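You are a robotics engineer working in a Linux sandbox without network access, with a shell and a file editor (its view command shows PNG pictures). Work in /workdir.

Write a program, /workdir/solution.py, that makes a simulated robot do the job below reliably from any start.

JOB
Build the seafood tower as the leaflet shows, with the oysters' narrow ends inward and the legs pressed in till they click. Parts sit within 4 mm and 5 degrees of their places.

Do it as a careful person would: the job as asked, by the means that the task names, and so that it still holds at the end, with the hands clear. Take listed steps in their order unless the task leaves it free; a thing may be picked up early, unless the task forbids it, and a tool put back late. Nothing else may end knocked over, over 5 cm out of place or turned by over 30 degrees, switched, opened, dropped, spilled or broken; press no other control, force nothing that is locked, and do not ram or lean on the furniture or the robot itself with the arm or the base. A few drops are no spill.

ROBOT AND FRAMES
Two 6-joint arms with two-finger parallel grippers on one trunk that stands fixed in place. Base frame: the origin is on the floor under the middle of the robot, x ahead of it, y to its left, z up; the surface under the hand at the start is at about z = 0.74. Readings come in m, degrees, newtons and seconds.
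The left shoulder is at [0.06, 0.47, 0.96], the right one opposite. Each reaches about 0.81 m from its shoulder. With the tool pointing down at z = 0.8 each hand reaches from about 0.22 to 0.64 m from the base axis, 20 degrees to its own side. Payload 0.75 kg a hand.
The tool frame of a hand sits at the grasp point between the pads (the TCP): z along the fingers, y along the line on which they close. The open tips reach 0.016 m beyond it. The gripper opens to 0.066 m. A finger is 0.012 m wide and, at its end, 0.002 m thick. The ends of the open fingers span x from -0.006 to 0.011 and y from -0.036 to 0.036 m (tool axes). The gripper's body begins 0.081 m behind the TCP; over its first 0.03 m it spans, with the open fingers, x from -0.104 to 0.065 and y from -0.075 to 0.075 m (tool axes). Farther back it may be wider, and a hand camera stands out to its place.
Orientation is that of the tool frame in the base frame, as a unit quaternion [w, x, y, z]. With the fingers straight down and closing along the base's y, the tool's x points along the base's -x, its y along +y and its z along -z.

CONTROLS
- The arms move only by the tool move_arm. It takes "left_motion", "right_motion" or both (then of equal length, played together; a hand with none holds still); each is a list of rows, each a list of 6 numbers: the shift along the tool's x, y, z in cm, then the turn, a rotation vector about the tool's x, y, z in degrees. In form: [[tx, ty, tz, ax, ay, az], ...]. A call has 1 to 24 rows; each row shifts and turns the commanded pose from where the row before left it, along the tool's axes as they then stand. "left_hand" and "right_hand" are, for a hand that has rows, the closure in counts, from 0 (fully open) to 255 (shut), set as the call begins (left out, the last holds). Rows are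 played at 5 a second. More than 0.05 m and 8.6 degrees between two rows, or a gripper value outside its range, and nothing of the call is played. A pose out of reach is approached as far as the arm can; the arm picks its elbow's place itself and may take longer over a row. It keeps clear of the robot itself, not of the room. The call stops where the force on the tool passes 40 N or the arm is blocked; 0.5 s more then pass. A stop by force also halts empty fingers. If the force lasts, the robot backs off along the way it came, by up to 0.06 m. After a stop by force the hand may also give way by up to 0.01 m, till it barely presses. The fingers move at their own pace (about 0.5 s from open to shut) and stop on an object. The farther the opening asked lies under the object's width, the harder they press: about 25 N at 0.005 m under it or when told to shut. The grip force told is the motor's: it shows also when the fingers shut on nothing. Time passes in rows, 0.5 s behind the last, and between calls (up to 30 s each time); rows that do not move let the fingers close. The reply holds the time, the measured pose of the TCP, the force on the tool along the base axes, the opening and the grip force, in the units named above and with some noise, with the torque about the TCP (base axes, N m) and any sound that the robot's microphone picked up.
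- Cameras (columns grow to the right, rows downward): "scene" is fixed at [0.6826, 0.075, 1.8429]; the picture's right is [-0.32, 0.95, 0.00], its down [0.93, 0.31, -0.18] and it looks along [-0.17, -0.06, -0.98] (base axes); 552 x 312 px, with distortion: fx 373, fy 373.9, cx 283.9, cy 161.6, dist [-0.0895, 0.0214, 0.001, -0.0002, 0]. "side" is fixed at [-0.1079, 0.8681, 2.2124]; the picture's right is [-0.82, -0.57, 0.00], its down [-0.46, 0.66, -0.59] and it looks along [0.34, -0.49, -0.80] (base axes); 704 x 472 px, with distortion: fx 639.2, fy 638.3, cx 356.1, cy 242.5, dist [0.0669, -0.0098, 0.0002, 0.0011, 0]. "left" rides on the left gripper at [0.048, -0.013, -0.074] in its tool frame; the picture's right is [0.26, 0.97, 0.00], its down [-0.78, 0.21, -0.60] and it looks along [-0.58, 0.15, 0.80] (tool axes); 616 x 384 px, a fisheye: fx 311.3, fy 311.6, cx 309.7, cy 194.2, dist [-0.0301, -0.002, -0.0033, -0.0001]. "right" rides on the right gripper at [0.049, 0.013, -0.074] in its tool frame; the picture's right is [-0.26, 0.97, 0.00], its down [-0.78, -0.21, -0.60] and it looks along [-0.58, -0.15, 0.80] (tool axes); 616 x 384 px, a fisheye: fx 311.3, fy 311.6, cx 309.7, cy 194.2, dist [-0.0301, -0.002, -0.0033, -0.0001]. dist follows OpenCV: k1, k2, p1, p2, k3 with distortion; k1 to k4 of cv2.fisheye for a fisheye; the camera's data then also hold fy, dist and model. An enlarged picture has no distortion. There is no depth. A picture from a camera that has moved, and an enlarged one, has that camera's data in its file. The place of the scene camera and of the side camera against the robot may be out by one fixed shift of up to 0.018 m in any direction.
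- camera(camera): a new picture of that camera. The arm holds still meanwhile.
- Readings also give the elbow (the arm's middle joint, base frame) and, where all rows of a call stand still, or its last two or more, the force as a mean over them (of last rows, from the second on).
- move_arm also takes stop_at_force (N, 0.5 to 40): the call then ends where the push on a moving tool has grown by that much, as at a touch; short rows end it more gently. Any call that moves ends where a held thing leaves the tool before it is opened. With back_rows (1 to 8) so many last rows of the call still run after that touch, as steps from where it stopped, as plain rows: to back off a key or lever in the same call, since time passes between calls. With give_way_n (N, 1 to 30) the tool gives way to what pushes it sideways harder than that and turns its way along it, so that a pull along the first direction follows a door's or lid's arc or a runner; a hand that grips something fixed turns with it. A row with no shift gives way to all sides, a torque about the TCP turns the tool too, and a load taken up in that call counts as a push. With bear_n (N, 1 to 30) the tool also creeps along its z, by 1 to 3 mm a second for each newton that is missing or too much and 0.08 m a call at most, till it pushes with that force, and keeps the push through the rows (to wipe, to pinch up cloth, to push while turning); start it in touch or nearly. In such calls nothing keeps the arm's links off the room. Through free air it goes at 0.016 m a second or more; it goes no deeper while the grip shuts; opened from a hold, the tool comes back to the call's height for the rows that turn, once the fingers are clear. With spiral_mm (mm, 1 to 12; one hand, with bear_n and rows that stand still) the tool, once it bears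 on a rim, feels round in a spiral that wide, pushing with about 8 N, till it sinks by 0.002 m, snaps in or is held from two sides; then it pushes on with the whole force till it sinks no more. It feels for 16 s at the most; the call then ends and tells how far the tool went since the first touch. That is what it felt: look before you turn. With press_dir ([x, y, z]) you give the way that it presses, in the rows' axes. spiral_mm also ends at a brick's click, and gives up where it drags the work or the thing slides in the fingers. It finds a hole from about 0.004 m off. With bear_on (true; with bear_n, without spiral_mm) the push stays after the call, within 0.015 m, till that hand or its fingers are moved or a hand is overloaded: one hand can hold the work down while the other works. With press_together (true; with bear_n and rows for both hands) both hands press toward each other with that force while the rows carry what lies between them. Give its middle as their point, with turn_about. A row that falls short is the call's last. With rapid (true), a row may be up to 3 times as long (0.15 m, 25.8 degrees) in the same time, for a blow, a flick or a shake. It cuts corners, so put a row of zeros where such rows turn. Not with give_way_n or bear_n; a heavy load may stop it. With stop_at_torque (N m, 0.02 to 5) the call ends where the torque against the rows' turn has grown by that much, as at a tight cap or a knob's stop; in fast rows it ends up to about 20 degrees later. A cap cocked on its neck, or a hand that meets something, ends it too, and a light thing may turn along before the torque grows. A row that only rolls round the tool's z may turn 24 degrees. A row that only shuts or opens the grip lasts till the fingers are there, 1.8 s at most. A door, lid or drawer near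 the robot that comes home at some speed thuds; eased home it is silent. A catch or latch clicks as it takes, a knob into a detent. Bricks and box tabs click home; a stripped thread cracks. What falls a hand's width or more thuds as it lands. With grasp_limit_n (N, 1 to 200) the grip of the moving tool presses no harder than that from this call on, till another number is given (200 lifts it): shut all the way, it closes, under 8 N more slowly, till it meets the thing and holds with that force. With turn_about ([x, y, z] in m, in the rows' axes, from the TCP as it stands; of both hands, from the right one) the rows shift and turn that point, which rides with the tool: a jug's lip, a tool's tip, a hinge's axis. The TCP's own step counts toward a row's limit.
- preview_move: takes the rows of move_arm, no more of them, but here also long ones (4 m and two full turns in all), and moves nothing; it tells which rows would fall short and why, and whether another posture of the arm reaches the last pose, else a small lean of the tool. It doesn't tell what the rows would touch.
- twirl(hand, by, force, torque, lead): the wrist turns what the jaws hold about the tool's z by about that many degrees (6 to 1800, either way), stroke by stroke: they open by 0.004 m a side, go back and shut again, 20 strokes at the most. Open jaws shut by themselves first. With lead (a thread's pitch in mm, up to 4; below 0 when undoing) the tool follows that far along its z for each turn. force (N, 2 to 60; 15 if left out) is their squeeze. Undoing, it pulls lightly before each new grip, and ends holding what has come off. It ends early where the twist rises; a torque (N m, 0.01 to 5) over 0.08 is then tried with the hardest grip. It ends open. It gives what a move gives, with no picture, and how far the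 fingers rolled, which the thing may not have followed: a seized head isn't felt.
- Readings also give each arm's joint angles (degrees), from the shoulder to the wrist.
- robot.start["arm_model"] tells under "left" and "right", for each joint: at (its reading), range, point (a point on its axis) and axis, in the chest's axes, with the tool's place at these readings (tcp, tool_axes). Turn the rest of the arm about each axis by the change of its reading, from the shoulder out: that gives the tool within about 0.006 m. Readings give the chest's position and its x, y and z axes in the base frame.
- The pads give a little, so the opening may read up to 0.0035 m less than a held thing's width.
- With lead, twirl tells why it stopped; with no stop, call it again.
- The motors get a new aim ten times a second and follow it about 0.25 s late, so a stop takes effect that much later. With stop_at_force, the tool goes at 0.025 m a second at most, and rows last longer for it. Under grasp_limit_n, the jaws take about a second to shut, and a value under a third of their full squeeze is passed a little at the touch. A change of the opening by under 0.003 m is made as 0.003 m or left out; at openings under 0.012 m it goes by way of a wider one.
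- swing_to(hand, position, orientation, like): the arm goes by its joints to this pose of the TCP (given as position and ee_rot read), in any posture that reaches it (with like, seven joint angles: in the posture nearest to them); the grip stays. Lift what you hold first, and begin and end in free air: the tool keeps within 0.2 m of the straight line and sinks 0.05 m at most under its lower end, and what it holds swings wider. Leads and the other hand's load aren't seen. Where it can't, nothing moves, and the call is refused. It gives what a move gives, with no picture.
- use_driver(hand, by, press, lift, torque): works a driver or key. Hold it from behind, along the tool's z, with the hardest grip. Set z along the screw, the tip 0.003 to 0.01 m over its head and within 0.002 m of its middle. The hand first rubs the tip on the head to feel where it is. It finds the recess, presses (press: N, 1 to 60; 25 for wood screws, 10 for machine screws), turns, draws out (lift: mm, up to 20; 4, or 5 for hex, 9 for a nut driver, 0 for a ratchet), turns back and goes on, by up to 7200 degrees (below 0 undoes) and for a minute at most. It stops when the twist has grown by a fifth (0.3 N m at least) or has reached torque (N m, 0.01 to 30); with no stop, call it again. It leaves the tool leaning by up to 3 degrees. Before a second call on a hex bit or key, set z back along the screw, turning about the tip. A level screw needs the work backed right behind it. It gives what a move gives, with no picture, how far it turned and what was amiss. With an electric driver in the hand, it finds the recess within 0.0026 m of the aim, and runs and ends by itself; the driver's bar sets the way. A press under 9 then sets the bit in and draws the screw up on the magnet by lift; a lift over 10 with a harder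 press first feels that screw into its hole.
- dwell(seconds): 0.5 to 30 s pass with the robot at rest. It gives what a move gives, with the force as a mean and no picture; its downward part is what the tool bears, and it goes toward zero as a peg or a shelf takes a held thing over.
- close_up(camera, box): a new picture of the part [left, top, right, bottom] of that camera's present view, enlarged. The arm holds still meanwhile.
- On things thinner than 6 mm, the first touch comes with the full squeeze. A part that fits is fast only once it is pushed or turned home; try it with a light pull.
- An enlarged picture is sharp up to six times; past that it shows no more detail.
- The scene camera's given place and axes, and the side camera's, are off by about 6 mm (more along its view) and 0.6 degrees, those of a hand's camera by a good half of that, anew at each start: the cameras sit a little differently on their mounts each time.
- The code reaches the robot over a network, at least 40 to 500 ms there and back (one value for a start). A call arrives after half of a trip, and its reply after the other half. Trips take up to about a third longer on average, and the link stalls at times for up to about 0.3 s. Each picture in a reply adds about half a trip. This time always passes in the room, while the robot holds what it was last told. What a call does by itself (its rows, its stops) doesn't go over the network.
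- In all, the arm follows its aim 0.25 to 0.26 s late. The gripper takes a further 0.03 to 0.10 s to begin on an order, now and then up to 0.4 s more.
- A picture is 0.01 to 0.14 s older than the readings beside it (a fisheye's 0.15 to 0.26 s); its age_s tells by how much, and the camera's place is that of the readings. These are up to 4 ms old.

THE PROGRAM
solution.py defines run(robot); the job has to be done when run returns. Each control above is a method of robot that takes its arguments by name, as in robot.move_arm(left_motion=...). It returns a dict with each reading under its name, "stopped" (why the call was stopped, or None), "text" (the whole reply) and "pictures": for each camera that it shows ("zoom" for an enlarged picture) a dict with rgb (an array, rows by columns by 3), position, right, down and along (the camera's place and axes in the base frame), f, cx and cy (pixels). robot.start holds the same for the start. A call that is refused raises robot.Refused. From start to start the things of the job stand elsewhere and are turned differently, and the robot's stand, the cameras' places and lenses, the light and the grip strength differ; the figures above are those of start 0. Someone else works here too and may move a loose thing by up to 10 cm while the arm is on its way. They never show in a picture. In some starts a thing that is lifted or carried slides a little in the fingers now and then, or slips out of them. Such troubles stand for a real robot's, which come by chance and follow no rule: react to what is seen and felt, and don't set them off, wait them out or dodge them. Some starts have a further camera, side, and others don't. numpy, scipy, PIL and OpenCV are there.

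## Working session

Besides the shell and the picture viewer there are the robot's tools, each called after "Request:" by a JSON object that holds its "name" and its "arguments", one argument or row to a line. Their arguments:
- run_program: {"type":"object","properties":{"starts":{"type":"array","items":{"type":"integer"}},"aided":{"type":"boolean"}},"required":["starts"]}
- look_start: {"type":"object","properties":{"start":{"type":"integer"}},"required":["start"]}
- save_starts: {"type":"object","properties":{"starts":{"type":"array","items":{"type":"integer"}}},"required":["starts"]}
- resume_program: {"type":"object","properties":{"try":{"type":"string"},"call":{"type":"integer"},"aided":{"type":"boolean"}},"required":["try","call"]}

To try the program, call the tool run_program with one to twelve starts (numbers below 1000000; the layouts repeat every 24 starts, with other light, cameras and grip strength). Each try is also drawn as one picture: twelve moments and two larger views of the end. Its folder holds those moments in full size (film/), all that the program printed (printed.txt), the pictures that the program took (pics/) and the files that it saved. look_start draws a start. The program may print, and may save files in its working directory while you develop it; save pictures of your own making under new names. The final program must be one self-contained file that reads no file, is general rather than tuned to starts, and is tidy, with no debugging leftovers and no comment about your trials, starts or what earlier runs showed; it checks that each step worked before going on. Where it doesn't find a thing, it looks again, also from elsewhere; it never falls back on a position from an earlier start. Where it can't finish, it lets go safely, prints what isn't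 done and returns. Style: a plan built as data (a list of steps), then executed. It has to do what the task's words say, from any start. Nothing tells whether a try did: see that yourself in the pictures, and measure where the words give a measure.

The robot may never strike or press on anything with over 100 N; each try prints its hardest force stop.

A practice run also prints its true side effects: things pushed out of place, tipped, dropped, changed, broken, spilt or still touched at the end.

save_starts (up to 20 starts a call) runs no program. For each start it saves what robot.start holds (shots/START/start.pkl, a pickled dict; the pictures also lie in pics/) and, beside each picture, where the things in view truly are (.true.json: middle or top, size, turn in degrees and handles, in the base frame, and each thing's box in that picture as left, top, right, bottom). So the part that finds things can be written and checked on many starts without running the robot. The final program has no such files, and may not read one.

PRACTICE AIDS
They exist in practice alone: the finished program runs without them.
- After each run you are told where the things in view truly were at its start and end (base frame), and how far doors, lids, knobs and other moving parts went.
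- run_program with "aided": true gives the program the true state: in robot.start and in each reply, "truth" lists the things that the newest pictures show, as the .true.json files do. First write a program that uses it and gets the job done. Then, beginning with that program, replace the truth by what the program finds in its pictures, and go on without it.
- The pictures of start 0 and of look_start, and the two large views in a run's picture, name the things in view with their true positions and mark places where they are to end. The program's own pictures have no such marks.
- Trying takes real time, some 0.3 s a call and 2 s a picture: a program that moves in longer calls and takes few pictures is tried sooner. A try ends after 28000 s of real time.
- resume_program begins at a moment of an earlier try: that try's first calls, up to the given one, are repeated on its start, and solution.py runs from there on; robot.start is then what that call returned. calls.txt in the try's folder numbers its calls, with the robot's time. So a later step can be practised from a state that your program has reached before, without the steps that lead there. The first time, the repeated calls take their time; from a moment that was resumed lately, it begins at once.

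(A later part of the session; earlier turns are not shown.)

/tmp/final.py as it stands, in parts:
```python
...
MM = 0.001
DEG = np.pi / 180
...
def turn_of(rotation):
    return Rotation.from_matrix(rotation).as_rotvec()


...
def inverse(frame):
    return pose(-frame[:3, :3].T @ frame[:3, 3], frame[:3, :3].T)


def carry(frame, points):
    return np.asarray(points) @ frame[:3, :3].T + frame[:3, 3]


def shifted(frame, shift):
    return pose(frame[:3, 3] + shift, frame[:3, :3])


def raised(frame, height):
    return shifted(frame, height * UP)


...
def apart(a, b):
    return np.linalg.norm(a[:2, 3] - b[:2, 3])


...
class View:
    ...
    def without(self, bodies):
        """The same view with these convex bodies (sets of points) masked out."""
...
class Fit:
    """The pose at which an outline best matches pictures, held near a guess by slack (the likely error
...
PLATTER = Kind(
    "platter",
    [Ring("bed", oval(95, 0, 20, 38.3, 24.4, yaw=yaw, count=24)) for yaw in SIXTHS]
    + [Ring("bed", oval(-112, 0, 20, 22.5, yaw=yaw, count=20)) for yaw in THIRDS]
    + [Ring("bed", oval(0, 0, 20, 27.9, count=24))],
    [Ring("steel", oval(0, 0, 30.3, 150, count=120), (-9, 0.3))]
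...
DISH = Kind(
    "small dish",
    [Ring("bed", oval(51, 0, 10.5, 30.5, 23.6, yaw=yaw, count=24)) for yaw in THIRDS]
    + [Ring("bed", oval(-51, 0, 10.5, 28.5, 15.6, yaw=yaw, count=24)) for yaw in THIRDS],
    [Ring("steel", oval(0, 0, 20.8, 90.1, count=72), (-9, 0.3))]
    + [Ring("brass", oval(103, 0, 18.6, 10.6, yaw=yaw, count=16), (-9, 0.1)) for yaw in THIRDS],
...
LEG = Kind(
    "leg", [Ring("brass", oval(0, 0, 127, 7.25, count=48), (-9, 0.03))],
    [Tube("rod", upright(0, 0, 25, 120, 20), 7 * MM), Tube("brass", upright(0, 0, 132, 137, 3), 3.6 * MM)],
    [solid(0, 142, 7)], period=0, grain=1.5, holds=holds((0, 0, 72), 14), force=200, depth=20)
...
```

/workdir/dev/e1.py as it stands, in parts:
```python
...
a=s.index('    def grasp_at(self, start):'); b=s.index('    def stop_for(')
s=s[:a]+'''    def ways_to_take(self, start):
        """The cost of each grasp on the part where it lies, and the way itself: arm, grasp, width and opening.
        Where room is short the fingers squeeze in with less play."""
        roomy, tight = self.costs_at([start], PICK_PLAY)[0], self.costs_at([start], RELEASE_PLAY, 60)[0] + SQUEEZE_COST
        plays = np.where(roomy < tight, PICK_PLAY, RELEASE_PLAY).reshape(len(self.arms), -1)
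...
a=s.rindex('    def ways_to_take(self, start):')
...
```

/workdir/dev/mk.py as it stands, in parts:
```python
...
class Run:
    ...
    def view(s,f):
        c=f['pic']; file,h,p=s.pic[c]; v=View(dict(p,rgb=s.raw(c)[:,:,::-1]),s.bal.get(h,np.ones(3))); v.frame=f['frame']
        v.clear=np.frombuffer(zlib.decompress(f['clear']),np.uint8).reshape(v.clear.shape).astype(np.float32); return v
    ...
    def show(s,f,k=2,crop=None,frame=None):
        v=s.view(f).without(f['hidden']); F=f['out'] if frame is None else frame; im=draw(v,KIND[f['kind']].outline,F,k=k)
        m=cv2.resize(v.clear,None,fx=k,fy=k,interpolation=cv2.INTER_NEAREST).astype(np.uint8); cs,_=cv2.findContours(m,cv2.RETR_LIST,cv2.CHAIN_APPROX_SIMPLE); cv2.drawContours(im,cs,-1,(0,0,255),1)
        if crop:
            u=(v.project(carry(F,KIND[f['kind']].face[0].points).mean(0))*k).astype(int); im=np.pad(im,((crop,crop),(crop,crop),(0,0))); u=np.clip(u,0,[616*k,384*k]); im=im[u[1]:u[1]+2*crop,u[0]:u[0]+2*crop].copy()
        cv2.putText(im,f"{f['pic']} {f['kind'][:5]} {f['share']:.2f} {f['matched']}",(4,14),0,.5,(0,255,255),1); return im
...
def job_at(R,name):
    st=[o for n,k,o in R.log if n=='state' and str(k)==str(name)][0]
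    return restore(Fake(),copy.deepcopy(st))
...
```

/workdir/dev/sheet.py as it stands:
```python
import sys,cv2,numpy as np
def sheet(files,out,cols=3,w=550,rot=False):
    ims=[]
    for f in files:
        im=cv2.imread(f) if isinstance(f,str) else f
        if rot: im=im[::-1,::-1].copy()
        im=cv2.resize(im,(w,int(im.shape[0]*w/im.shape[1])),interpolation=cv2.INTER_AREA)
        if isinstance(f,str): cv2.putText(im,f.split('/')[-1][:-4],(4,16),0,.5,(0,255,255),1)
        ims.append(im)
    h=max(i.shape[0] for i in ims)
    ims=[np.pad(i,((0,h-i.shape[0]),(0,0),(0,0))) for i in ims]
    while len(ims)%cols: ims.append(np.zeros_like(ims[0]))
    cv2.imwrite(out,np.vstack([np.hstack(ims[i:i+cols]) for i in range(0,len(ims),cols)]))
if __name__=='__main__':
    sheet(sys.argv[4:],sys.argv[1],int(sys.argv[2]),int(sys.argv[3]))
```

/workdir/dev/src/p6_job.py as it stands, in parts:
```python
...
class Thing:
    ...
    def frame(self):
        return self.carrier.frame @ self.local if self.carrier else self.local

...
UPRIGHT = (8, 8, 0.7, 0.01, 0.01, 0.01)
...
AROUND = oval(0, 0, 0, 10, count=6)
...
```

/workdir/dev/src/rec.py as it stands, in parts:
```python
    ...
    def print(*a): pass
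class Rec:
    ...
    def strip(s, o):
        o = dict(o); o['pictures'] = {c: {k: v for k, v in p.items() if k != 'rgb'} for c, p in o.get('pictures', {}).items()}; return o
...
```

View /workdir/viz/a.png

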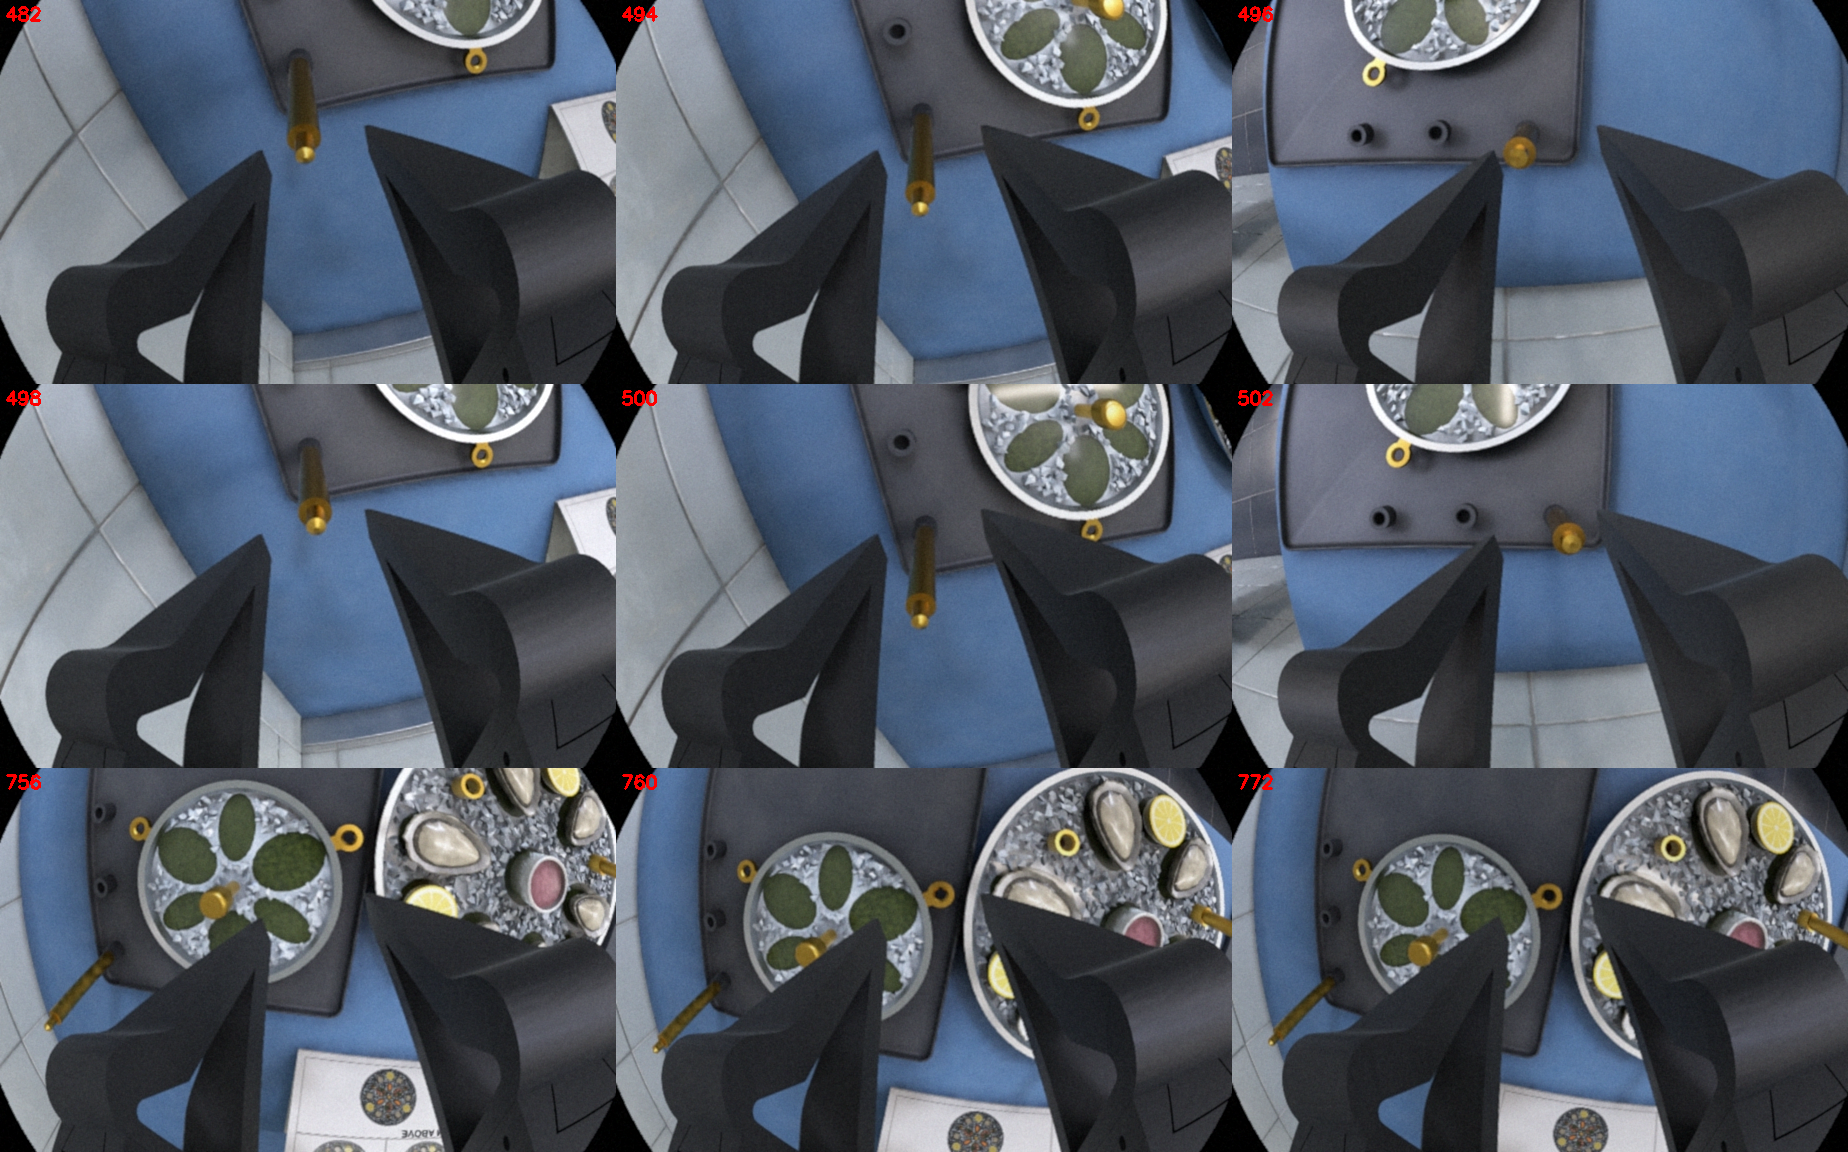

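```bash
cd /workdir/dev; export OMP_NUM_THREADS=1; cat src/p2_fit.py | sed -n 1,260p; sed -n '/^class Run/,$p' mk.py
```

```text
# ---------------------------------------------------------------- cameras

class View:
    """A picture with its lens, the pose of its camera, and a mask of what is open to view."""

    def __init__(self, picture, balance):
        u, _, vt = np.linalg.svd(np.array([picture["right"], picture["down"], picture["along"]], float).T)
        self.frame = pose(picture["position"], u @ vt)
        self.focal = np.array([picture["f"], picture.get("fy", picture["f"])], float)
        self.centre = np.array([picture["cx"], picture["cy"]], float)
        self.dist, self.fisheye = picture.get("dist"), picture.get("model") == "fisheye"
        self.image = cv2.GaussianBlur((picture["rgb"] * balance).astype(np.float32), (0, 0), 0.7)
        self.clear = np.ones(self.image.shape[:2], np.float32)

    def pixels(self, points):
        """Pixels of points given in the camera's frame."""
        k = self.dist
        if self.fisheye:
            radius = np.hypot(points[..., 0], points[..., 1]) + 1e-12
            angle = np.arctan2(radius, points[..., 2])
            t = angle * angle
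            xy = points[..., :2] * (angle * (1 + t * (k[0] + t * (k[1] + t * (k[2] + t * k[3])))) / radius)[..., None]
        else:
            xy = points[..., :2] / np.maximum(points[..., 2:], 1e-3)
            if k is not None:
                x, y = xy[..., 0], xy[..., 1]
                t = np.minimum(x * x + y * y, 2.0)
                gain = 1 + t * (k[0] + t * (k[1] + t * k[4]))
                xy = np.stack([x * gain + 2 * k[2] * x * y + k[3] * (t + 2 * x * x),
                               y * gain + k[2] * (t + 2 * y * y) + 2 * k[3] * x * y], -1)
        return xy * self.focal + self.centre

    def project(self, points):
        return self.pixels(carry(inverse(self.frame), points))

    def is_over(self, frame):
        return unit(self.frame[:3, 3] - frame[:3, 3])[2] > 0.72

    def on_plane(self, centre, half, step):
        """The picture as seen from straight above on a level square: colours, mask and the points."""
        line = np.arange(-int(half / step), int(half / step) + 1) * step
        x, y = np.meshgrid(centre[0] + line, centre[1] + line)
        points = np.stack([x, y, np.full_like(x, centre[2])], -1)
        uv = self.project(points)
        blur = 0.4 * step * self.focal[0] / np.linalg.norm(self.frame[:3, 3] - centre)
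        image = cv2.GaussianBlur(self.image, (0, 0), blur) if blur > 0.6 else self.image
        return sample(image, uv), sample(self.clear, uv) > 0.5, points

    def seen_at(self, frame):
        view = copy.copy(self)
        view.frame = frame
        return view

    def without(self, bodies):
        """The same view with these convex bodies (sets of points) masked out."""
        view = copy.copy(self)
        view.clear = self.clear.copy()
        share = np.linspace(0, 1, 12)[None, :, None]
        for body in bodies:
            local = carry(inverse(self.frame), body)
            local = local[local[:, 2] > 3 * MM]
            if len(local) > 2:
                corners = cv2.convexHull((local[:, :2] / local[:, 2:]).astype(np.float32))[:, 0]
                corners = unit(np.c_[corners, np.ones(len(corners))])
                border = (corners[:, None] * (1 - share) + np.roll(corners, -1, 0)[:, None] * share).reshape(-1, 3)
                cv2.fillPoly(view.clear, [np.clip(self.pixels(border), -5000, 5000).round().astype(np.int32)], 0)
        return view


def white_balance(rgb, gain=np.ones(3)):
    """Gains that make those parts of a picture grey that are nearly so with the given gains."""
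    pixels = rgb[::2, ::2].reshape(-1, 3).astype(float)
    pixels = pixels[(pixels.min(1) > 60) & (pixels.max(1) < 245)]
    for width in (0.25, 0.2, 0.15, 0.1):
        red, yellow = tint(pixels * gain)
        grey = pixels[(np.abs(red) < 0.6 * width) & (np.abs(yellow) < width)]
        if len(grey) > 100:
            gain = np.median(grey.mean(1, keepdims=True) / grey, axis=0)
    return gain


def sample(image, uv):
    uv = uv.astype(np.float32)
    return cv2.remap(image, uv[..., 0], uv[..., 1], cv2.INTER_LINEAR, borderValue=0)


def tint(rgb):
    """How red (against green) and how yellow (against blue) colours are, whatever their brightness."""
    red, green, blue = rgb[..., 0], rgb[..., 1], rgb[..., 2]
    level = (red + green + blue) / 3 + 6
    return (red - green) / level, ((red + green) / 2 - blue) / level


# Colours as ranges of (redness, yellowness).
COLOURS = {
    "any": (-9, 9, -9, 9), "grey": (-0.13, 0.13, -0.2, 0.2), "weed": (-0.45, 0.02, 0.07, 1.2),
    "counter": (-0.8, -0.05, -1.4, -0.2), "meat": (-0.06, 0.2, -0.03, 0.55), "shell": (-0.12, 0.16, -0.2, 0.4),
    "prawn": (0.14, 2, 0.05, 1.3), "mussel": (0.02, 1.1, 0.14, 1.2), "lemon": (-0.1, 0.3, 0.14, 1.6),
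    "pith": (-0.12, 0.2, -0.05, 0.7), "sauce": (0.18, 1.2, -0.2, 0.5), "brass": (0.04, 0.9, 0.35, 1.7),
    "rod": (-0.1, 0.9, 0.15, 1.7), "dull": (-9, 0.3, -9, 0.35), "crust": (-0.1, 0.2, -0.03, 0.5),
    "slate": (-0.13, 0.06, -0.5, -0.06),
}
# Edges as (weights of R, G, B for a level that drops outward, or for either of two, colour inside, colour outside,
# least contrast).
EDGES = {
    "bed": ((0, 0, -1), "weed", "any", 0.2),
    "light": ((0.33, 0.33, 0.33), "shell", "any", 0.12), "dark": ((-0.33, -0.33, -0.33), "any", "any", 0.15),
    "meat": ((0.5, 0.5, 0), "meat", "shell", 0.12), "mantle": ((-0.33, -0.33, -0.33), "shell", "shell", 0.12),
    "prawn": ((1, -0.5, -0.5), "prawn", "any", 0.15), "mussel": ((1, 0.2, -0.8), "mussel", "dull", 0.3),
    "peel": ((0.55, 0.55, -0.8), "lemon", "any", 0.18),
    "pith": ((0, 0, 1), "pith", "lemon", 0.1), "sauce": ((1, -1, 0), "sauce", "any", 0.12),
    "steel": ((0.33, 0.33, 0.33), "grey", "any", 0.12),
    "brass": ((0.7, 0.3, -1), "brass", "any", 0.25), "rod": ((0.7, 0.3, -1), "rod", "any", 0.15),
    "crust": ((0.6, 0.4, -0.6), "crust", "any", 0.08), "gloss": (((0, -0.5, -0.5), (-1.5, 0, 1.5)), "any", "any", 0.12),
    "slate": ((0, 0, 0), "slate", "slate", -1),
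}


def is_colour(rgb, name):
    red, yellow = tint(rgb)
    low_red, high_red, low_yellow, high_yellow = COLOURS[name]
    return (red > low_red) & (red < high_red) & (yellow > low_yellow) & (yellow < high_yellow)


def drop(change, edge):
    weights = np.array(EDGES[edge][0], np.float32)
    return change @ weights if weights.ndim == 1 else (change @ weights.T).max(-1)


def is_edge(inner, outer, edge):
    _, inner_colour, outer_colour, least = EDGES[edge]
    contrast = drop(inner - outer, edge) / ((inner + outer).mean(-1) / 2 + 10)
    glare = inner_colour in ("lemon", "mussel") and (inner.min(-1) > 170) & (outer.max(-1) < 0.6 * inner.min(-1))
    dark = outer_colour == "dull" and outer.max(-1) < 0.62 * inner.max(-1)
    return (contrast > least) & (is_colour(inner, inner_colour) | glare) & (is_colour(outer, outer_colour) | dark)


# ---------------------------------------------------------------- fitting outlines to pictures

GLOW = 0.8


class Ring:
    """A closed edge that runs anticlockwise. It shows while the camera's outward slope is within limits,
    and no farther off than within."""

    def __init__(self, edge, points, slopes=(-9, 9), within=9):
        self.edge, self.points, self.slopes, self.within = edge, np.asarray(points, float), slopes, within
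        self.along = unit(np.roll(self.points, -1, 0) - np.roll(self.points, 1, 0))
        self.out = unit(np.cross(self.along, UP))

    def seen_from(self, eye):
        sight = eye - self.points
        slope = (sight * self.out).sum(1) / np.maximum(sight[:, 2], 1e-6)
        shown = (slope > self.slopes[0]) & (slope < self.slopes[1]) & (np.linalg.norm(eye) < self.within)
        return self.points[shown], self.along[shown], self.out[shown]

    def flattened(self, eye, height):
        return self


class Tube:
    """A round body along a spine; its edges are its two sides as the camera sees them."""

    def __init__(self, edge, spine, radii):
        self.edge, self.points = edge, np.asarray(spine, float)
        self.radii = np.broadcast_to(radii, len(self.points))[:, None]
        self.along = unit(np.gradient(self.points, axis=0))

    def seen_from(self, eye):
        sight = eye - self.points
        side = np.cross(self.along, sight)
        distance = np.linalg.norm(side, axis=1, keepdims=True)
        shown = distance[:, 0] > np.maximum(0.25 * np.linalg.norm(sight, axis=1), 2 * self.radii[:, 0])
        side, share = unit(side), np.minimum(self.radii / (distance + 1e-9), 1)
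        near = np.cross(side, self.along) * share
        out = np.vstack([(near + sign * side * np.sqrt(1 - share ** 2))[shown] for sign in (1, -1)])
        both = np.tile(np.flatnonzero(shown), 2)
        return self.points[both] + out * self.radii[both], self.along[both], out


class Hull:
    """A convex body; its edge is its outline as the camera sees it. It may be open to view on one side only."""

    def __init__(self, edge, body, facing=None):
        self.edge, self.body, self.facing = edge, body, facing
        self.points, self.along, self.out = self.seen_from(9 * (UP if facing is None else facing))

    def seen_from(self, eye):
        ahead = unit(self.body.mean(0) - eye)
        if self.facing is not None and self.facing @ ahead > -0.15:
            return np.zeros((3, 0, 3))
        across = unit(np.cross(ahead, [1, 0.01, 0]))
        sight = (self.body - eye) / ((self.body - eye) @ ahead)[:, None]
        loop = cv2.convexHull((sight @ np.c_[across, np.cross(ahead, across)]).astype(np.float32), returnPoints=False)
        loop = np.r_[loop[:, 0], loop[0]]
        run = np.r_[0, np.cumsum(np.linalg.norm(np.diff(sight[loop], axis=0), axis=1))]
        points = np.stack([np.interp(np.arange(48) / 48 * run[-1], run, values) for values in self.body[loop].T], 1)
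        along = unit(np.roll(points, -1, 0) - np.roll(points, 1, 0))
        out = unit(np.cross(along, ahead))
        return points, along, out * np.sign((out * (points - points.mean(0))).sum())

    def flattened(self, eye, height):
        """The outline as it shows on a level plane."""
        sight = self.seen_from(eye)[0][::-1] - eye
        return Ring(self.edge, eye + sight * (height - eye[2]) / sight[:, 2:])


class Line:
    """A straight edge with the direction that leads out of the body."""

    def __init__(self, edge, start, end, out, count):
        self.edge, self.points = edge, np.linspace(start, end, count)
        self.along = np.tile(unit(np.subtract(end, start)), (count, 1))
        self.out = np.tile(out, (count, 1))

    def seen_from(self, eye):
        return self.points, self.along, self.out


def oval(x, y, z, length, width=None, taper=0.0, yaw=0.0, count=32):
    """Points of a level egg curve, given in mm; taper widens its front and narrows its back."""
    t = np.arange(count) * 2 * np.pi / count
    curve = np.c_[x + length * np.cos(t), y + (width or length) * np.sin(t) * (1 + taper * np.cos(t)), z + 0 * t]
    return curve @ rot_z(yaw).T * MM


def find_edges(view, outline, frame, reach):
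    """Looks across an outline for its edges. Gives points, their edges' pixels, normals, pixels per metre and
    contrasts, and for every point that faces the camera whether it was open to view."""
    local = inverse(view.frame) @ frame
    eye = inverse(local)[:3, 3]
    pieces = [(piece.edge, *piece.seen_from(eye)) for piece in outline]
    kinds = np.concatenate([[edge] * len(points) for edge, points, _, _ in pieces])
    points, along, out = (np.vstack([piece[i] for piece in pieces]) for i in (1, 2, 3))
    if not len(points):
        return points, points[:, :2], points[:, :2], points[:, 0], points[:, 0], []
    inside = carry(local, points)
    uv = view.pixels(inside)
    tangent = view.pixels(carry(local, points + 1e-4 * along)) - uv
    normal = unit(np.c_[tangent[:, 1], -tangent[:, 0]])
    normal *= np.sign(((view.pixels(carry(local, points + 1e-4 * out)) - uv) * normal).sum(1))[:, None]
    scale = view.focal[0] / np.linalg.norm(inside, axis=1)
    span = np.clip(reach * scale, 2.5, 30)
    steps = np.arange(-np.ceil(span.max()) - 2.5, np.ceil(span.max()) + 2.6, 0.5)
    track = uv[:, None] + normal[:, None] * steps[:, None]
    sideways = 0.8 * unit(tangent)[:, None]
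    colours = (sample(view.image, track + sideways) + sample(view.image, track - sideways)) / 2
    clear = sample(view.clear, track) > 0.99
    clear = clear[:, :-10] & clear[:, 10:] & (inside[:, 2:] > 0.01)
    steps, inner, outer = steps[5:-5], colours[:, :-10], colours[:, 10:]
    slope, score = np.zeros((2, *clear.shape))
    for edge in set(kinds):
        rows = kinds == edge
        slope[rows] = drop(colours[rows, 3:-7] - colours[rows, 7:-3], edge)
        brightness = (inner[rows] + outer[rows]).mean(-1) / 2 + 10
        score[rows] = np.sqrt(np.maximum(slope[rows], 0) / brightness) * is_edge(inner[rows], outer[rows], edge)
    peak = np.zeros_like(clear)
class Run:
    def __init__(s,name):
        s.dir=(glob.glob(f'/workdir/runs/{name}')+glob.glob(f'/workdir/runs/{name}*'))[0]; s.log=pickle.load(open(s.dir+'/log.pkl','rb'))
        files=sorted(glob.glob(s.dir+'/pics/*.png'),key=lambda f:int(f.split('/')[-1].split('_')[0])); n=sum(n in('camera','close_up') for n,k,o in s.log)
        files=[f for f in files if not f.endswith('_scene.png') or f==files[0]]; files=files[len(files)-n:]; s.pic={}; s.fits=[]; s.calls={}; c=0
        st=[o for n,k,o in s.log if n=='state' and 'arms' in o]; s.bal={a['hand']:a['balance'] for a in st[0]['arms']} if st else {h:np.ones(3) for h in HANDS}
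        for n,k,o in s.log:
            if n=='resume': c=k
            elif n=='fit': k['call']=c; k['pic']=max(s.pic); s.fits.append(k)
            elif n not in('state','start'):
                c+=1; s.calls[c]=(n,k,o)
                if n in('camera','close_up'): s.pic[c]=(files[len(s.pic)],k['camera'],list(o['pictures'].values())[0])
    def raw(s,c): return cv2.imread(s.pic[c][0])
    def view(s,f):
        c=f['pic']; file,h,p=s.pic[c]; v=View(dict(p,rgb=s.raw(c)[:,:,::-1]),s.bal.get(h,np.ones(3))); v.frame=f['frame']
        v.clear=np.frombuffer(zlib.decompress(f['clear']),np.uint8).reshape(v.clear.shape).astype(np.float32); return v
    def refit(s,f): return Fit([s.view(f).without(f['hidden'])],KIND[f['kind']].outline,f['guess'],f['slack'],f['reach'])
    def show(s,f,k=2,crop=None,frame=None):
        v=s.view(f).without(f['hidden']); F=f['out'] if frame is None else frame; im=draw(v,KIND[f['kind']].outline,F,k=k)
        m=cv2.resize(v.clear,None,fx=k,fy=k,interpolation=cv2.INTER_NEAREST).astype(np.uint8); cs,_=cv2.findContours(m,cv2.RETR_LIST,cv2.CHAIN_APPROX_SIMPLE); cv2.drawContours(im,cs,-1,(0,0,255),1)
        if crop:
            u=(v.project(carry(F,KIND[f['kind']].face[0].points).mean(0))*k).astype(int); im=np.pad(im,((crop,crop),(crop,crop),(0,0))); u=np.clip(u,0,[616*k,384*k]); im=im[u[1]:u[1]+2*crop,u[0]:u[0]+2*crop].copy()
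        cv2.putText(im,f"{f['pic']} {f['kind'][:5]} {f['share']:.2f} {f['matched']}",(4,14),0,.5,(0,255,255),1); return im
class Fake: calls=0
def job_at(R,name):
    st=[o for n,k,o in R.log if n=='state' and str(k)==str(name)][0]
    return restore(Fake(),copy.deepcopy(st))
def path_of(R,c,arm):
    """true poses commanded in call c, as shifts from the pose before"""
    n,k,o=R.calls[c]; h=arm.hand; prev=R.calls[max(i for i in R.calls if i<c and R.calls[i][0]=='move_arm')][2]; T=rd(prev,h); out=[]
    for r in k[h+'_motion']: T=T@pose(np.array(r[:3])/100,spin(np.array(r[3:])*DEG)); out.append(arm.tool_at(joints_for(h,T)))
    return out
```

```bash
cd /workdir/dev; export OMP_NUM_THREADS=1; sed -n 260,350p src/p2_fit.py; python - <<'E'
from mk import *
R=Run('042_start167')
ims=[]
for c in (482,498,502,504,760,772):
    f=next(f for f in R.fits if f['pic']==c and f['kind']=='leg' and f['slack']==UPRIGHT)
    ims.append(R.show(f,k=4,crop=330)); print(c,f['out'][:3,3]*1000,f['share'],f['matched'])
cv2.imwrite('/workdir/viz/a.png',np.vstack([np.hstack(ims[i:i+3]) for i in range(0,6,3)]))
for s in ('ready',479,758):
    j=job_at(R,s); print(s,[(t.kind.name,(t.frame[:3,3]*1000).round()) for t in j.things if t.kind in (DISH,LEG,PLATTER)])
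E
```

```text
    peak = np.zeros_like(clear)
    peak[:, 1:-1] = (slope[:, 1:-1] >= slope[:, :-2]) & (slope[:, 1:-1] > slope[:, 2:])
    score *= clear * peak * (np.abs(steps) <= span[:, None]) * np.exp(-0.6 * (steps / span[:, None]) ** 2)
    rows = np.flatnonzero(score.max(1) > 0)
    best = score[rows].argmax(1)
    before, at, after = slope[rows, best - 1], slope[rows, best], slope[rows, best + 1]
    offset = steps[best] + 0.25 * (before - after) / (before - 2 * at + after - 1e-9)
    inner, outer = inner[rows, best].mean(-1), outer[rows, best].mean(-1)
    return (points[rows], uv[rows] + normal[rows] * offset[:, None], normal[rows], scale[rows],
            (inner - outer) / (inner + outer + 20), clear[:, len(steps) // 2])


class Fit:
    """The pose at which an outline best matches pictures, held near a guess by slack (the likely error
    along and about the guess's axes, at the pivot). A seventh unknown is how far bright things glow over
    their edges. Of the outline's points so many are open to view and so many matched; shown and share give
    the same as parts, of the outline and of what is open."""

    def __init__(self, views, outline, guess, slack, reach=6 * MM, pivot=np.zeros(3)):
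        def moved(change):
            turn = spin(change[3:6])
            return guess @ pose(change[:3] + pivot - turn @ pivot, turn)

        self.frame, change = guess, np.zeros(7)
        slack = np.r_[np.array(slack[:3]) * MM, np.array(slack[3:]) * DEG, GLOW]
        reaches = [reach]
        while reaches[-1] > 1.3 * MM:
            reaches.append(reaches[-1] * 0.62)
        for reach in reaches + reaches[-1:]:
            found = [(view, *find_edges(view, outline, self.frame, reach)) for view in views]
            scale = np.concatenate([f[4] for f in found])
            width = np.maximum(reach * scale / 2.5, 1.0)

            def misses(change):
                frame = moved(change)
                return np.concatenate([((view.project(carry(frame, points)) - uv) * normal).sum(1) + change[6] * contrast
                                       for view, points, uv, normal, _, contrast, _ in found])

            miss = misses(change)
            slopes = np.stack([(misses(change + 1e-5 * axis) - miss) / 1e-5 for axis in np.eye(7)], 1)
            for _ in range(4):
                weight = 1 / (1 + (miss / width) ** 2) ** 2 / (1.5 * width) ** 2
                certainty = slopes.T @ (slopes * weight[:, None]) + np.diag(slack ** -2)
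                step = -np.linalg.solve(certainty, slopes.T @ (weight * miss) + change / slack ** 2)
                change, miss = change + step, miss + slopes @ step
            self.frame = moved(change)
        self.glow = change[6]  # dev
        self.matched = int((np.abs(miss) < np.maximum(1.2, 0.7 * MM * scale)).sum())
        shown = np.concatenate([f[6] for f in found])
        self.open = int(shown.sum())
        self.shown, self.share = self.open / max(len(shown), 1), self.matched / max(self.open, 1)

    def good(self, share=0.5, matched=20):
        return self.share >= share and self.matched >= matched


def search(view, outline, centre, half, yaws, step, count):
    """Likely poses of a flat outline whose foot is level with centre: the best few, each with its score."""
    height = np.mean([piece.points[:, 2].mean() for piece in outline])
    image, clear, points = view.on_plane(centre + height * UP, half, step)
    size = len(image)
    margin = int(max(np.abs(piece.points[:, :2]).max() for piece in outline) * 1.5 / step) + 2
    grid = np.stack(np.meshgrid(np.arange(size), np.arange(size)), -1)
    votes = {}
    for sector in range(16):
        across = 1.1 * np.array([np.cos(sector * np.pi / 8), np.sin(sector * np.pi / 8)])
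        inner, outer = sample(image, grid - across), sample(image, grid + across)
        for edge in {piece.edge for piece in outline}:
            shown = (is_edge(inner, outer, edge) & clear).astype(np.uint8)
            votes[edge, sector] = np.pad(cv2.dilate(shown, np.ones((2, 2), np.uint8)), margin)
    best, best_yaw = np.zeros((2, size, size), np.float32)
    for yaw in yaws:
        score = np.zeros((size, size), np.uint16)
        pieces = [piece.flattened((view.frame[:3, 3] - centre) @ rot_z(yaw), height) for piece in outline]
        for piece in pieces:
            cells = np.clip(np.round(piece.points @ rot_z(yaw).T / step + 0.5).astype(int), -margin, margin) + margin
            sectors = np.round((np.arctan2(piece.out[:, 1], piece.out[:, 0]) + yaw) * 8 / np.pi).astype(int) % 16
            for (column, row, _), sector in zip(cells, sectors):
                score += votes[piece.edge, sector][row:row + size, column:column + size]
        score = cv2.GaussianBlur(score.astype(np.float32), (0, 0), 0.7) / sum(len(piece.points) for piece in pieces)
        best_yaw[score > best] = yaw
        best = np.maximum(best, score)
    found = []
    for _ in range(count):
        row, column = np.unravel_index(best.argmax(), best.shape)
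        found.append((best[row, column], flat(*points[row, column, :2], centre[2], best_yaw[row, column])))
        cv2.circle(best, (int(column), int(row)), margin // 3 + 2, 0, -1)
    return found
482 [ 683.42 -476.03  742.93] 0.625 45
498 [ 664.51 -475.22  742.97] 0.5 36
502 [ 660.92 -476.02  743.07] 0.8285714285714286 29
504 [ 662.37 -475.76  743.03] 0.4931506849315068 36
760 [ 519.25 -219.82  742.92] 0.75 24
772 [ 517.99 -217.88  742.89] 0.8387096774193549 26
ready [('platter', array([522., -47., 740.])), ('small dish', array([ 601., -334.,  746.])), ('leg', array([ 604., -475.,  743.])), ('leg', array([ 528., -474.,  743.])), ('leg', array([ 678., -477.,  743.]))]
479 [('platter', array([522., -47., 740.])), ('small dish', array([ 601., -334.,  746.])), ('leg', array([471.,  43., 758.])), ('leg', array([625., -48., 758.])), ('leg', array([ 678., -477.,  743.]))]
758 [('platter', array([522., -47., 740.])), ('small dish', array([ 601., -334.,  746.])), ('leg', array([471.,  43., 758.])), ('leg', array([625., -48., 758.])), ('leg', array([ 524., -223.,  743.]))]
```

View /workdir/viz/a.png

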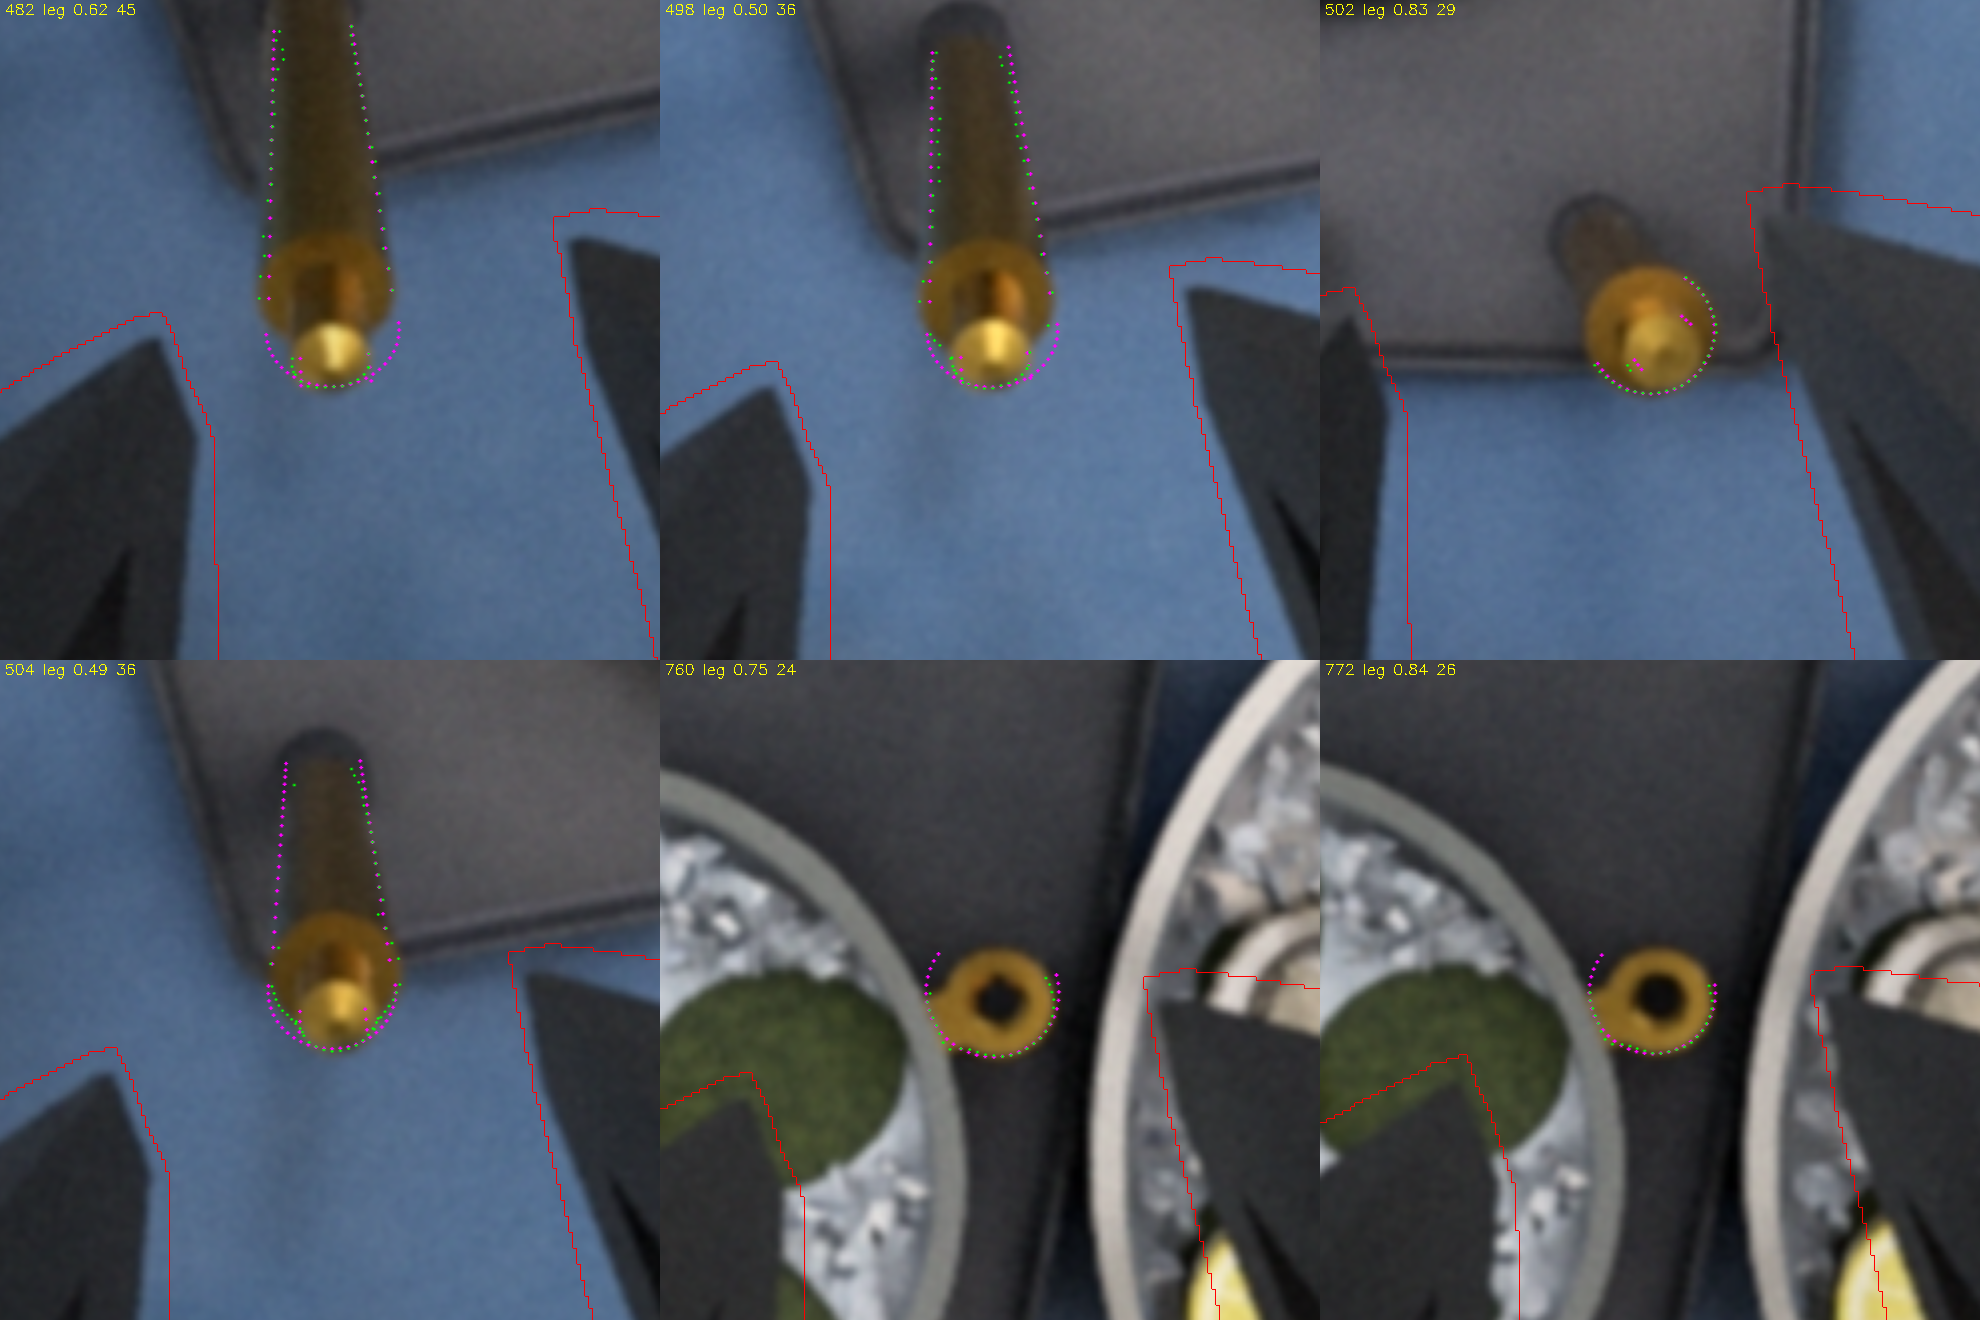

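```bash
cd /workdir/dev; export OMP_NUM_THREADS=1; cat > t_leg.py <<'E'
from mk import *
import glob
rows=[]
for d in sorted(glob.glob('/workdir/runs/04[02]_*')+glob.glob('/workdir/runs/038_*')+glob.glob('/workdir/runs/037_*')):
    n=d.split('/')[-1]
    try: R=Run(n)
    except Exception as e: continue
    for f in R.fits:
        if f['kind']=='leg' and f['slack']==UPRIGHT and abs(f['reach']-.012)<1e-6:
            v=R.view(f).without(f['hidden'])
            fit=Fit([v],LEG.outline,f['guess'],UPRIGHT,f['reach'])
            alt=max([Fit([v],LEG.outline,shifted(fit.frame,s/2),UPRIGHT,3*MM) for s in AROUND],key=lambda x:x.matched)
            rows.append(fit.share)
            if fit.share<.85 or apart(alt.frame,fit.frame)>1.5*MM and alt.matched>fit.matched: print(n,f['pic'],f'{fit.share:.2f}/{fit.matched} -> {alt.share:.2f}/{alt.matched}',((alt.frame-fit.frame)[:2,3]/MM).round(1),((fit.frame-f['guess'])[:2,3]/MM).round(1))
print(len(rows))
E
timeout 500 python t_leg.py
```

```text
037_start109 428 0.56/35 -> 0.59/36 [-2.3  0.5] [ 5.8 -3.4]
037_start118 431 0.56/32 -> 0.61/36 [0.5 0. ] [ 0.3 -3.8]
037_start119 493 0.65/47 -> 0.68/49 [-4.7  0.4] [6.7 1.6]
037_start120 456 0.61/34 -> 0.65/35 [-1.1  0.4] [-1.  -1.6]
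038_start130 448 0.81/34 -> 0.89/39 [ 0.6 -0.3] [ 1.  -0.2]
038_start131 394 0.81/34 -> 0.86/36 [ 0.2 -0.1] [ 2.1 -1.5]
038_start133 455 0.62/40 -> 0.62/40 [ 0.7 -0.3] [ 5.4 -5.3]
038_start134 415 0.66/40 -> 0.63/36 [-2.2  0.7] [ 1.8 -4.3]
038_start137 500 0.61/36 -> 0.63/36 [-2.1  0.6] [ 2.4 -1.3]
042_start144 511 0.69/34 -> 0.71/36 [ 0.7 -0.2] [-1.1 -1.4]
042_start145 385 0.76/32 -> 0.76/32 [ 0.1 -0. ] [3.1 2.1]
042_start157 428 0.64/43 -> 0.73/51 [ 2.6 -0.9] [ 7.5 -5.5]
042_start165 448 0.54/31 -> 0.71/40 [-1.5 -0.1] [2.8 0.8]
042_start165 454 0.67/36 -> 0.67/36 [-0.1  0. ] [0.2 0.1]
042_start166 464 0.63/42 -> 0.66/43 [-2.4  0.5] [ 7.7 -3.4]
042_start167 482 0.62/45 -> 0.62/45 [ 0. -0.] [5.1 0.7]
042_start167 498 0.50/36 -> 0.54/39 [-3.3  0.2] [3.4 1.1]
042_start167 504 0.49/36 -> 0.48/34 [-1.5  0.7] [1.5 0.3]
042_start167 704 0.00/0 -> 0.00/0 [5. 0.] [0. 0.]
042_start167 756 0.00/0 -> 0.00/0 [5. 0.] [0. 0.]
042_start167 760 0.75/24 -> 0.75/24 [ 0. -0.] [-4.8  3.1]
042_start167 772 0.84/26 -> 0.84/26 [-0.  0.] [-1.3  1.9]
042_start167 782 0.81/26 -> 0.81/26 [ 0. -0.] [-1.2 -0. ]
042_start167 795 0.78/25 -> 0.81/25 [ 0. -0.] [0.6 1.1]
042_start167 807 0.77/24 -> 0.77/24 [ 0. -0.] [0.9 0.8]
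042_start167 818 0.74/23 -> 0.77/24 [ 0. -0.] [-0.3 -0.2]
042_start167 829 0.81/25 -> 0.81/25 [ 0. -0.] [ 0.3 -0.6]
118
```

```bash
cd /workdir/dev; export OMP_NUM_THREADS=1; cat > t_leg2.py <<'E'
from mk import *
ims=[]
for n,c in [('037_start109',428),('037_start119',493),('038_start133',455),('042_start157',428),('042_start165',448),('042_start166',464),('042_start167',482),('038_start134',415),('042_start144',511),('037_start118',431),('037_start120',456),('038_start137',500)]:
    R=Run(n); f=next(f for f in R.fits if f['pic']==c and f['kind']=='leg' and f['slack']==UPRIGHT)
    v=R.view(f).without(f['hidden'])
    ims.append(R.show(f,k=3,crop=200))
    out=f'{n} {c} {(f["out"][:2,3]*1000).round()} {f["share"]:.2f} eye {(carry(inverse(f["out"]),v.frame[:3,3])*1000).round()}'
    for sl in ((8,8,6,.01,.01,.01),(8,8,.7,2,2,.01)):
        alt=max([Fit([v],LEG.outline,raised(shifted(f['out'],s/2),z*MM),sl,3*MM) for s in AROUND for z in ((0,-6,6) if sl[2]>1 else (0,))],key=lambda x:x.matched)
        D=inverse(f['out'])@alt.frame
        out+=f' | {alt.share:.2f}/{alt.matched} {((alt.frame-f["out"])[:3,3]/MM).round(1)} {(turn_of(D[:3,:3])/DEG).round(1)[:2]}'
    nxt=[l for l in open(R.dir+'/notes.txt') if ' held ' in l and int(l.split()[0])>c][:1]
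    print(out,nxt[0].strip()[:60] if nxt else '')
cv2.imwrite('/workdir/viz/a.png',np.vstack([np.hstack(ims[i:i+4]) for i in range(0,12,4)]))
E
timeout 500 python t_leg2.py
```

```text
037_start109 428 [ 618. -516.] 0.56 eye [-51.  21. 259.] | 0.69/46 [ 3.4 -1.  -7.5] [ 0. -0.] | 0.61/36 [-2.2  1.  -0. ] [ 0.3 -0. ] 438 held [-4.33  1.14 -0.01] [ 0.95  2.99 -0.  ]
037_start119 493 [ 644. -471.] 0.65 eye [-72.  13. 243.] | 0.68/49 [-4.3  0.3 -0.7] [ 0. -0.] | 0.74/53 [-2.7  0.4 -0.1] [ 0.  -0.9] 504 held [-5.2  -0.65 -0.  ] [0.67 3.5  0.  ]
038_start133 455 [ 642. -537.] 0.62 eye [-49.  27. 259.] | 0.66/44 [ 3.3 -1.4 -5.7] [-0.  0.] | 0.65/41 [ 2.2 -0.2 -0. ] [ 0.2 -0.8] 466 held [-2.29  1.79  0.22] [1.43 1.48 0.  ]
042_start157 428 [ 626. -538.] 0.64 eye [-51.  26. 256.] | 0.74/53 [ 4.9 -1.8 -5.6] [0. 0.] | 0.69/47 [ 3.2 -1.3 -0. ] [-0.2 -0.2] 437 held [ 1.22  0.03 -0.41] [-0.74 -0.53 -0.  ]
042_start165 448 [ 614. -477.] 0.54 eye [-47.  14. 253.] | 0.69/37 [-2.8  0.3  3. ] [ 0. -0.] | 0.70/39 [-1.3  1.6  0.1] [ 0.8 -0. ] 465 held [ 1.25  0.31 -0.41] [-0.33 -0.8  -0.  ]
042_start166 464 [ 637. -508.] 0.63 eye [-53.  20. 254.] | 0.70/50 [ 3.2 -0.9 -6.7] [-0. -0.] | 0.68/43 [ 3.6 -1.  -0.1] [-0.5 -1.6] 473 held [-1.24  1.19 -0.46] [ 0.78  0.47 -0.  ]
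042_start167 482 [ 683. -476.] 0.62 eye [-72.  16. 242.] | 0.74/53 [-1.   0.  -5.9] [ 0. -0.] | 0.63/46 [-2.5  0.5 -0.1] [-0.1 -1. ] 490   >> stopped in row 8 (right hand): the held thing left 
038_start134 415 [ 586. -479.] 0.66 eye [-48.  19. 252.] | 0.70/43 [ 0.2  0.2 -0.1] [-0.  0.] | 0.64/35 [-1.6  0.2 -0.1] [-0.2 -0.3] 425 held [ 2.49  2.27 -0.02] [ 2.12 -1.64 -0.  ]
042_start144 511 [ 597. -508.] 0.69 eye [-42.  18. 260.] | 0.71/36 [ 1.8 -0.4 -1.7] [ 0. -0.] | 0.75/36 [ 2.3  0.4 -0. ] [ 0.3 -0.8] 520 held [ 0.45  0.32 -0.28] [-0.37  0.11 -0.  ]
037_start118 431 [ 619. -550.] 0.56 eye [-44.  24. 255.] | 0.66/40 [ 3.2 -1.2 -6.8] [ 0. -0.] | 0.58/32 [-2.   0.8 -0. ] [0.  0.1] 440 held [-0.55  0.55 -0.67] [-0.15  0.86 -0.  ]
037_start120 456 [ 595. -514.] 0.61 eye [-42.  21. 251.] | 0.66/38 [ 2.7 -1.2 -5.6] [ 0. -0.] | 0.65/35 [-1.5  0.5 -0. ] [0.1 0.2] 465 held [-0.8  -0.25 -0.63] [-0.36  0.72 -0.  ]
038_start137 500 [ 621. -502.] 0.61 eye [-46.  19. 247.] | 0.67/42 [ 3.1 -0.7 -5.2] [-0. -0.] | 0.63/36 [-2.6  0.7 -0. ] [0.1 0.2] 509 held [-0.79 -0.23 -0.6 ] [0.08 0.64 0.  ]
```

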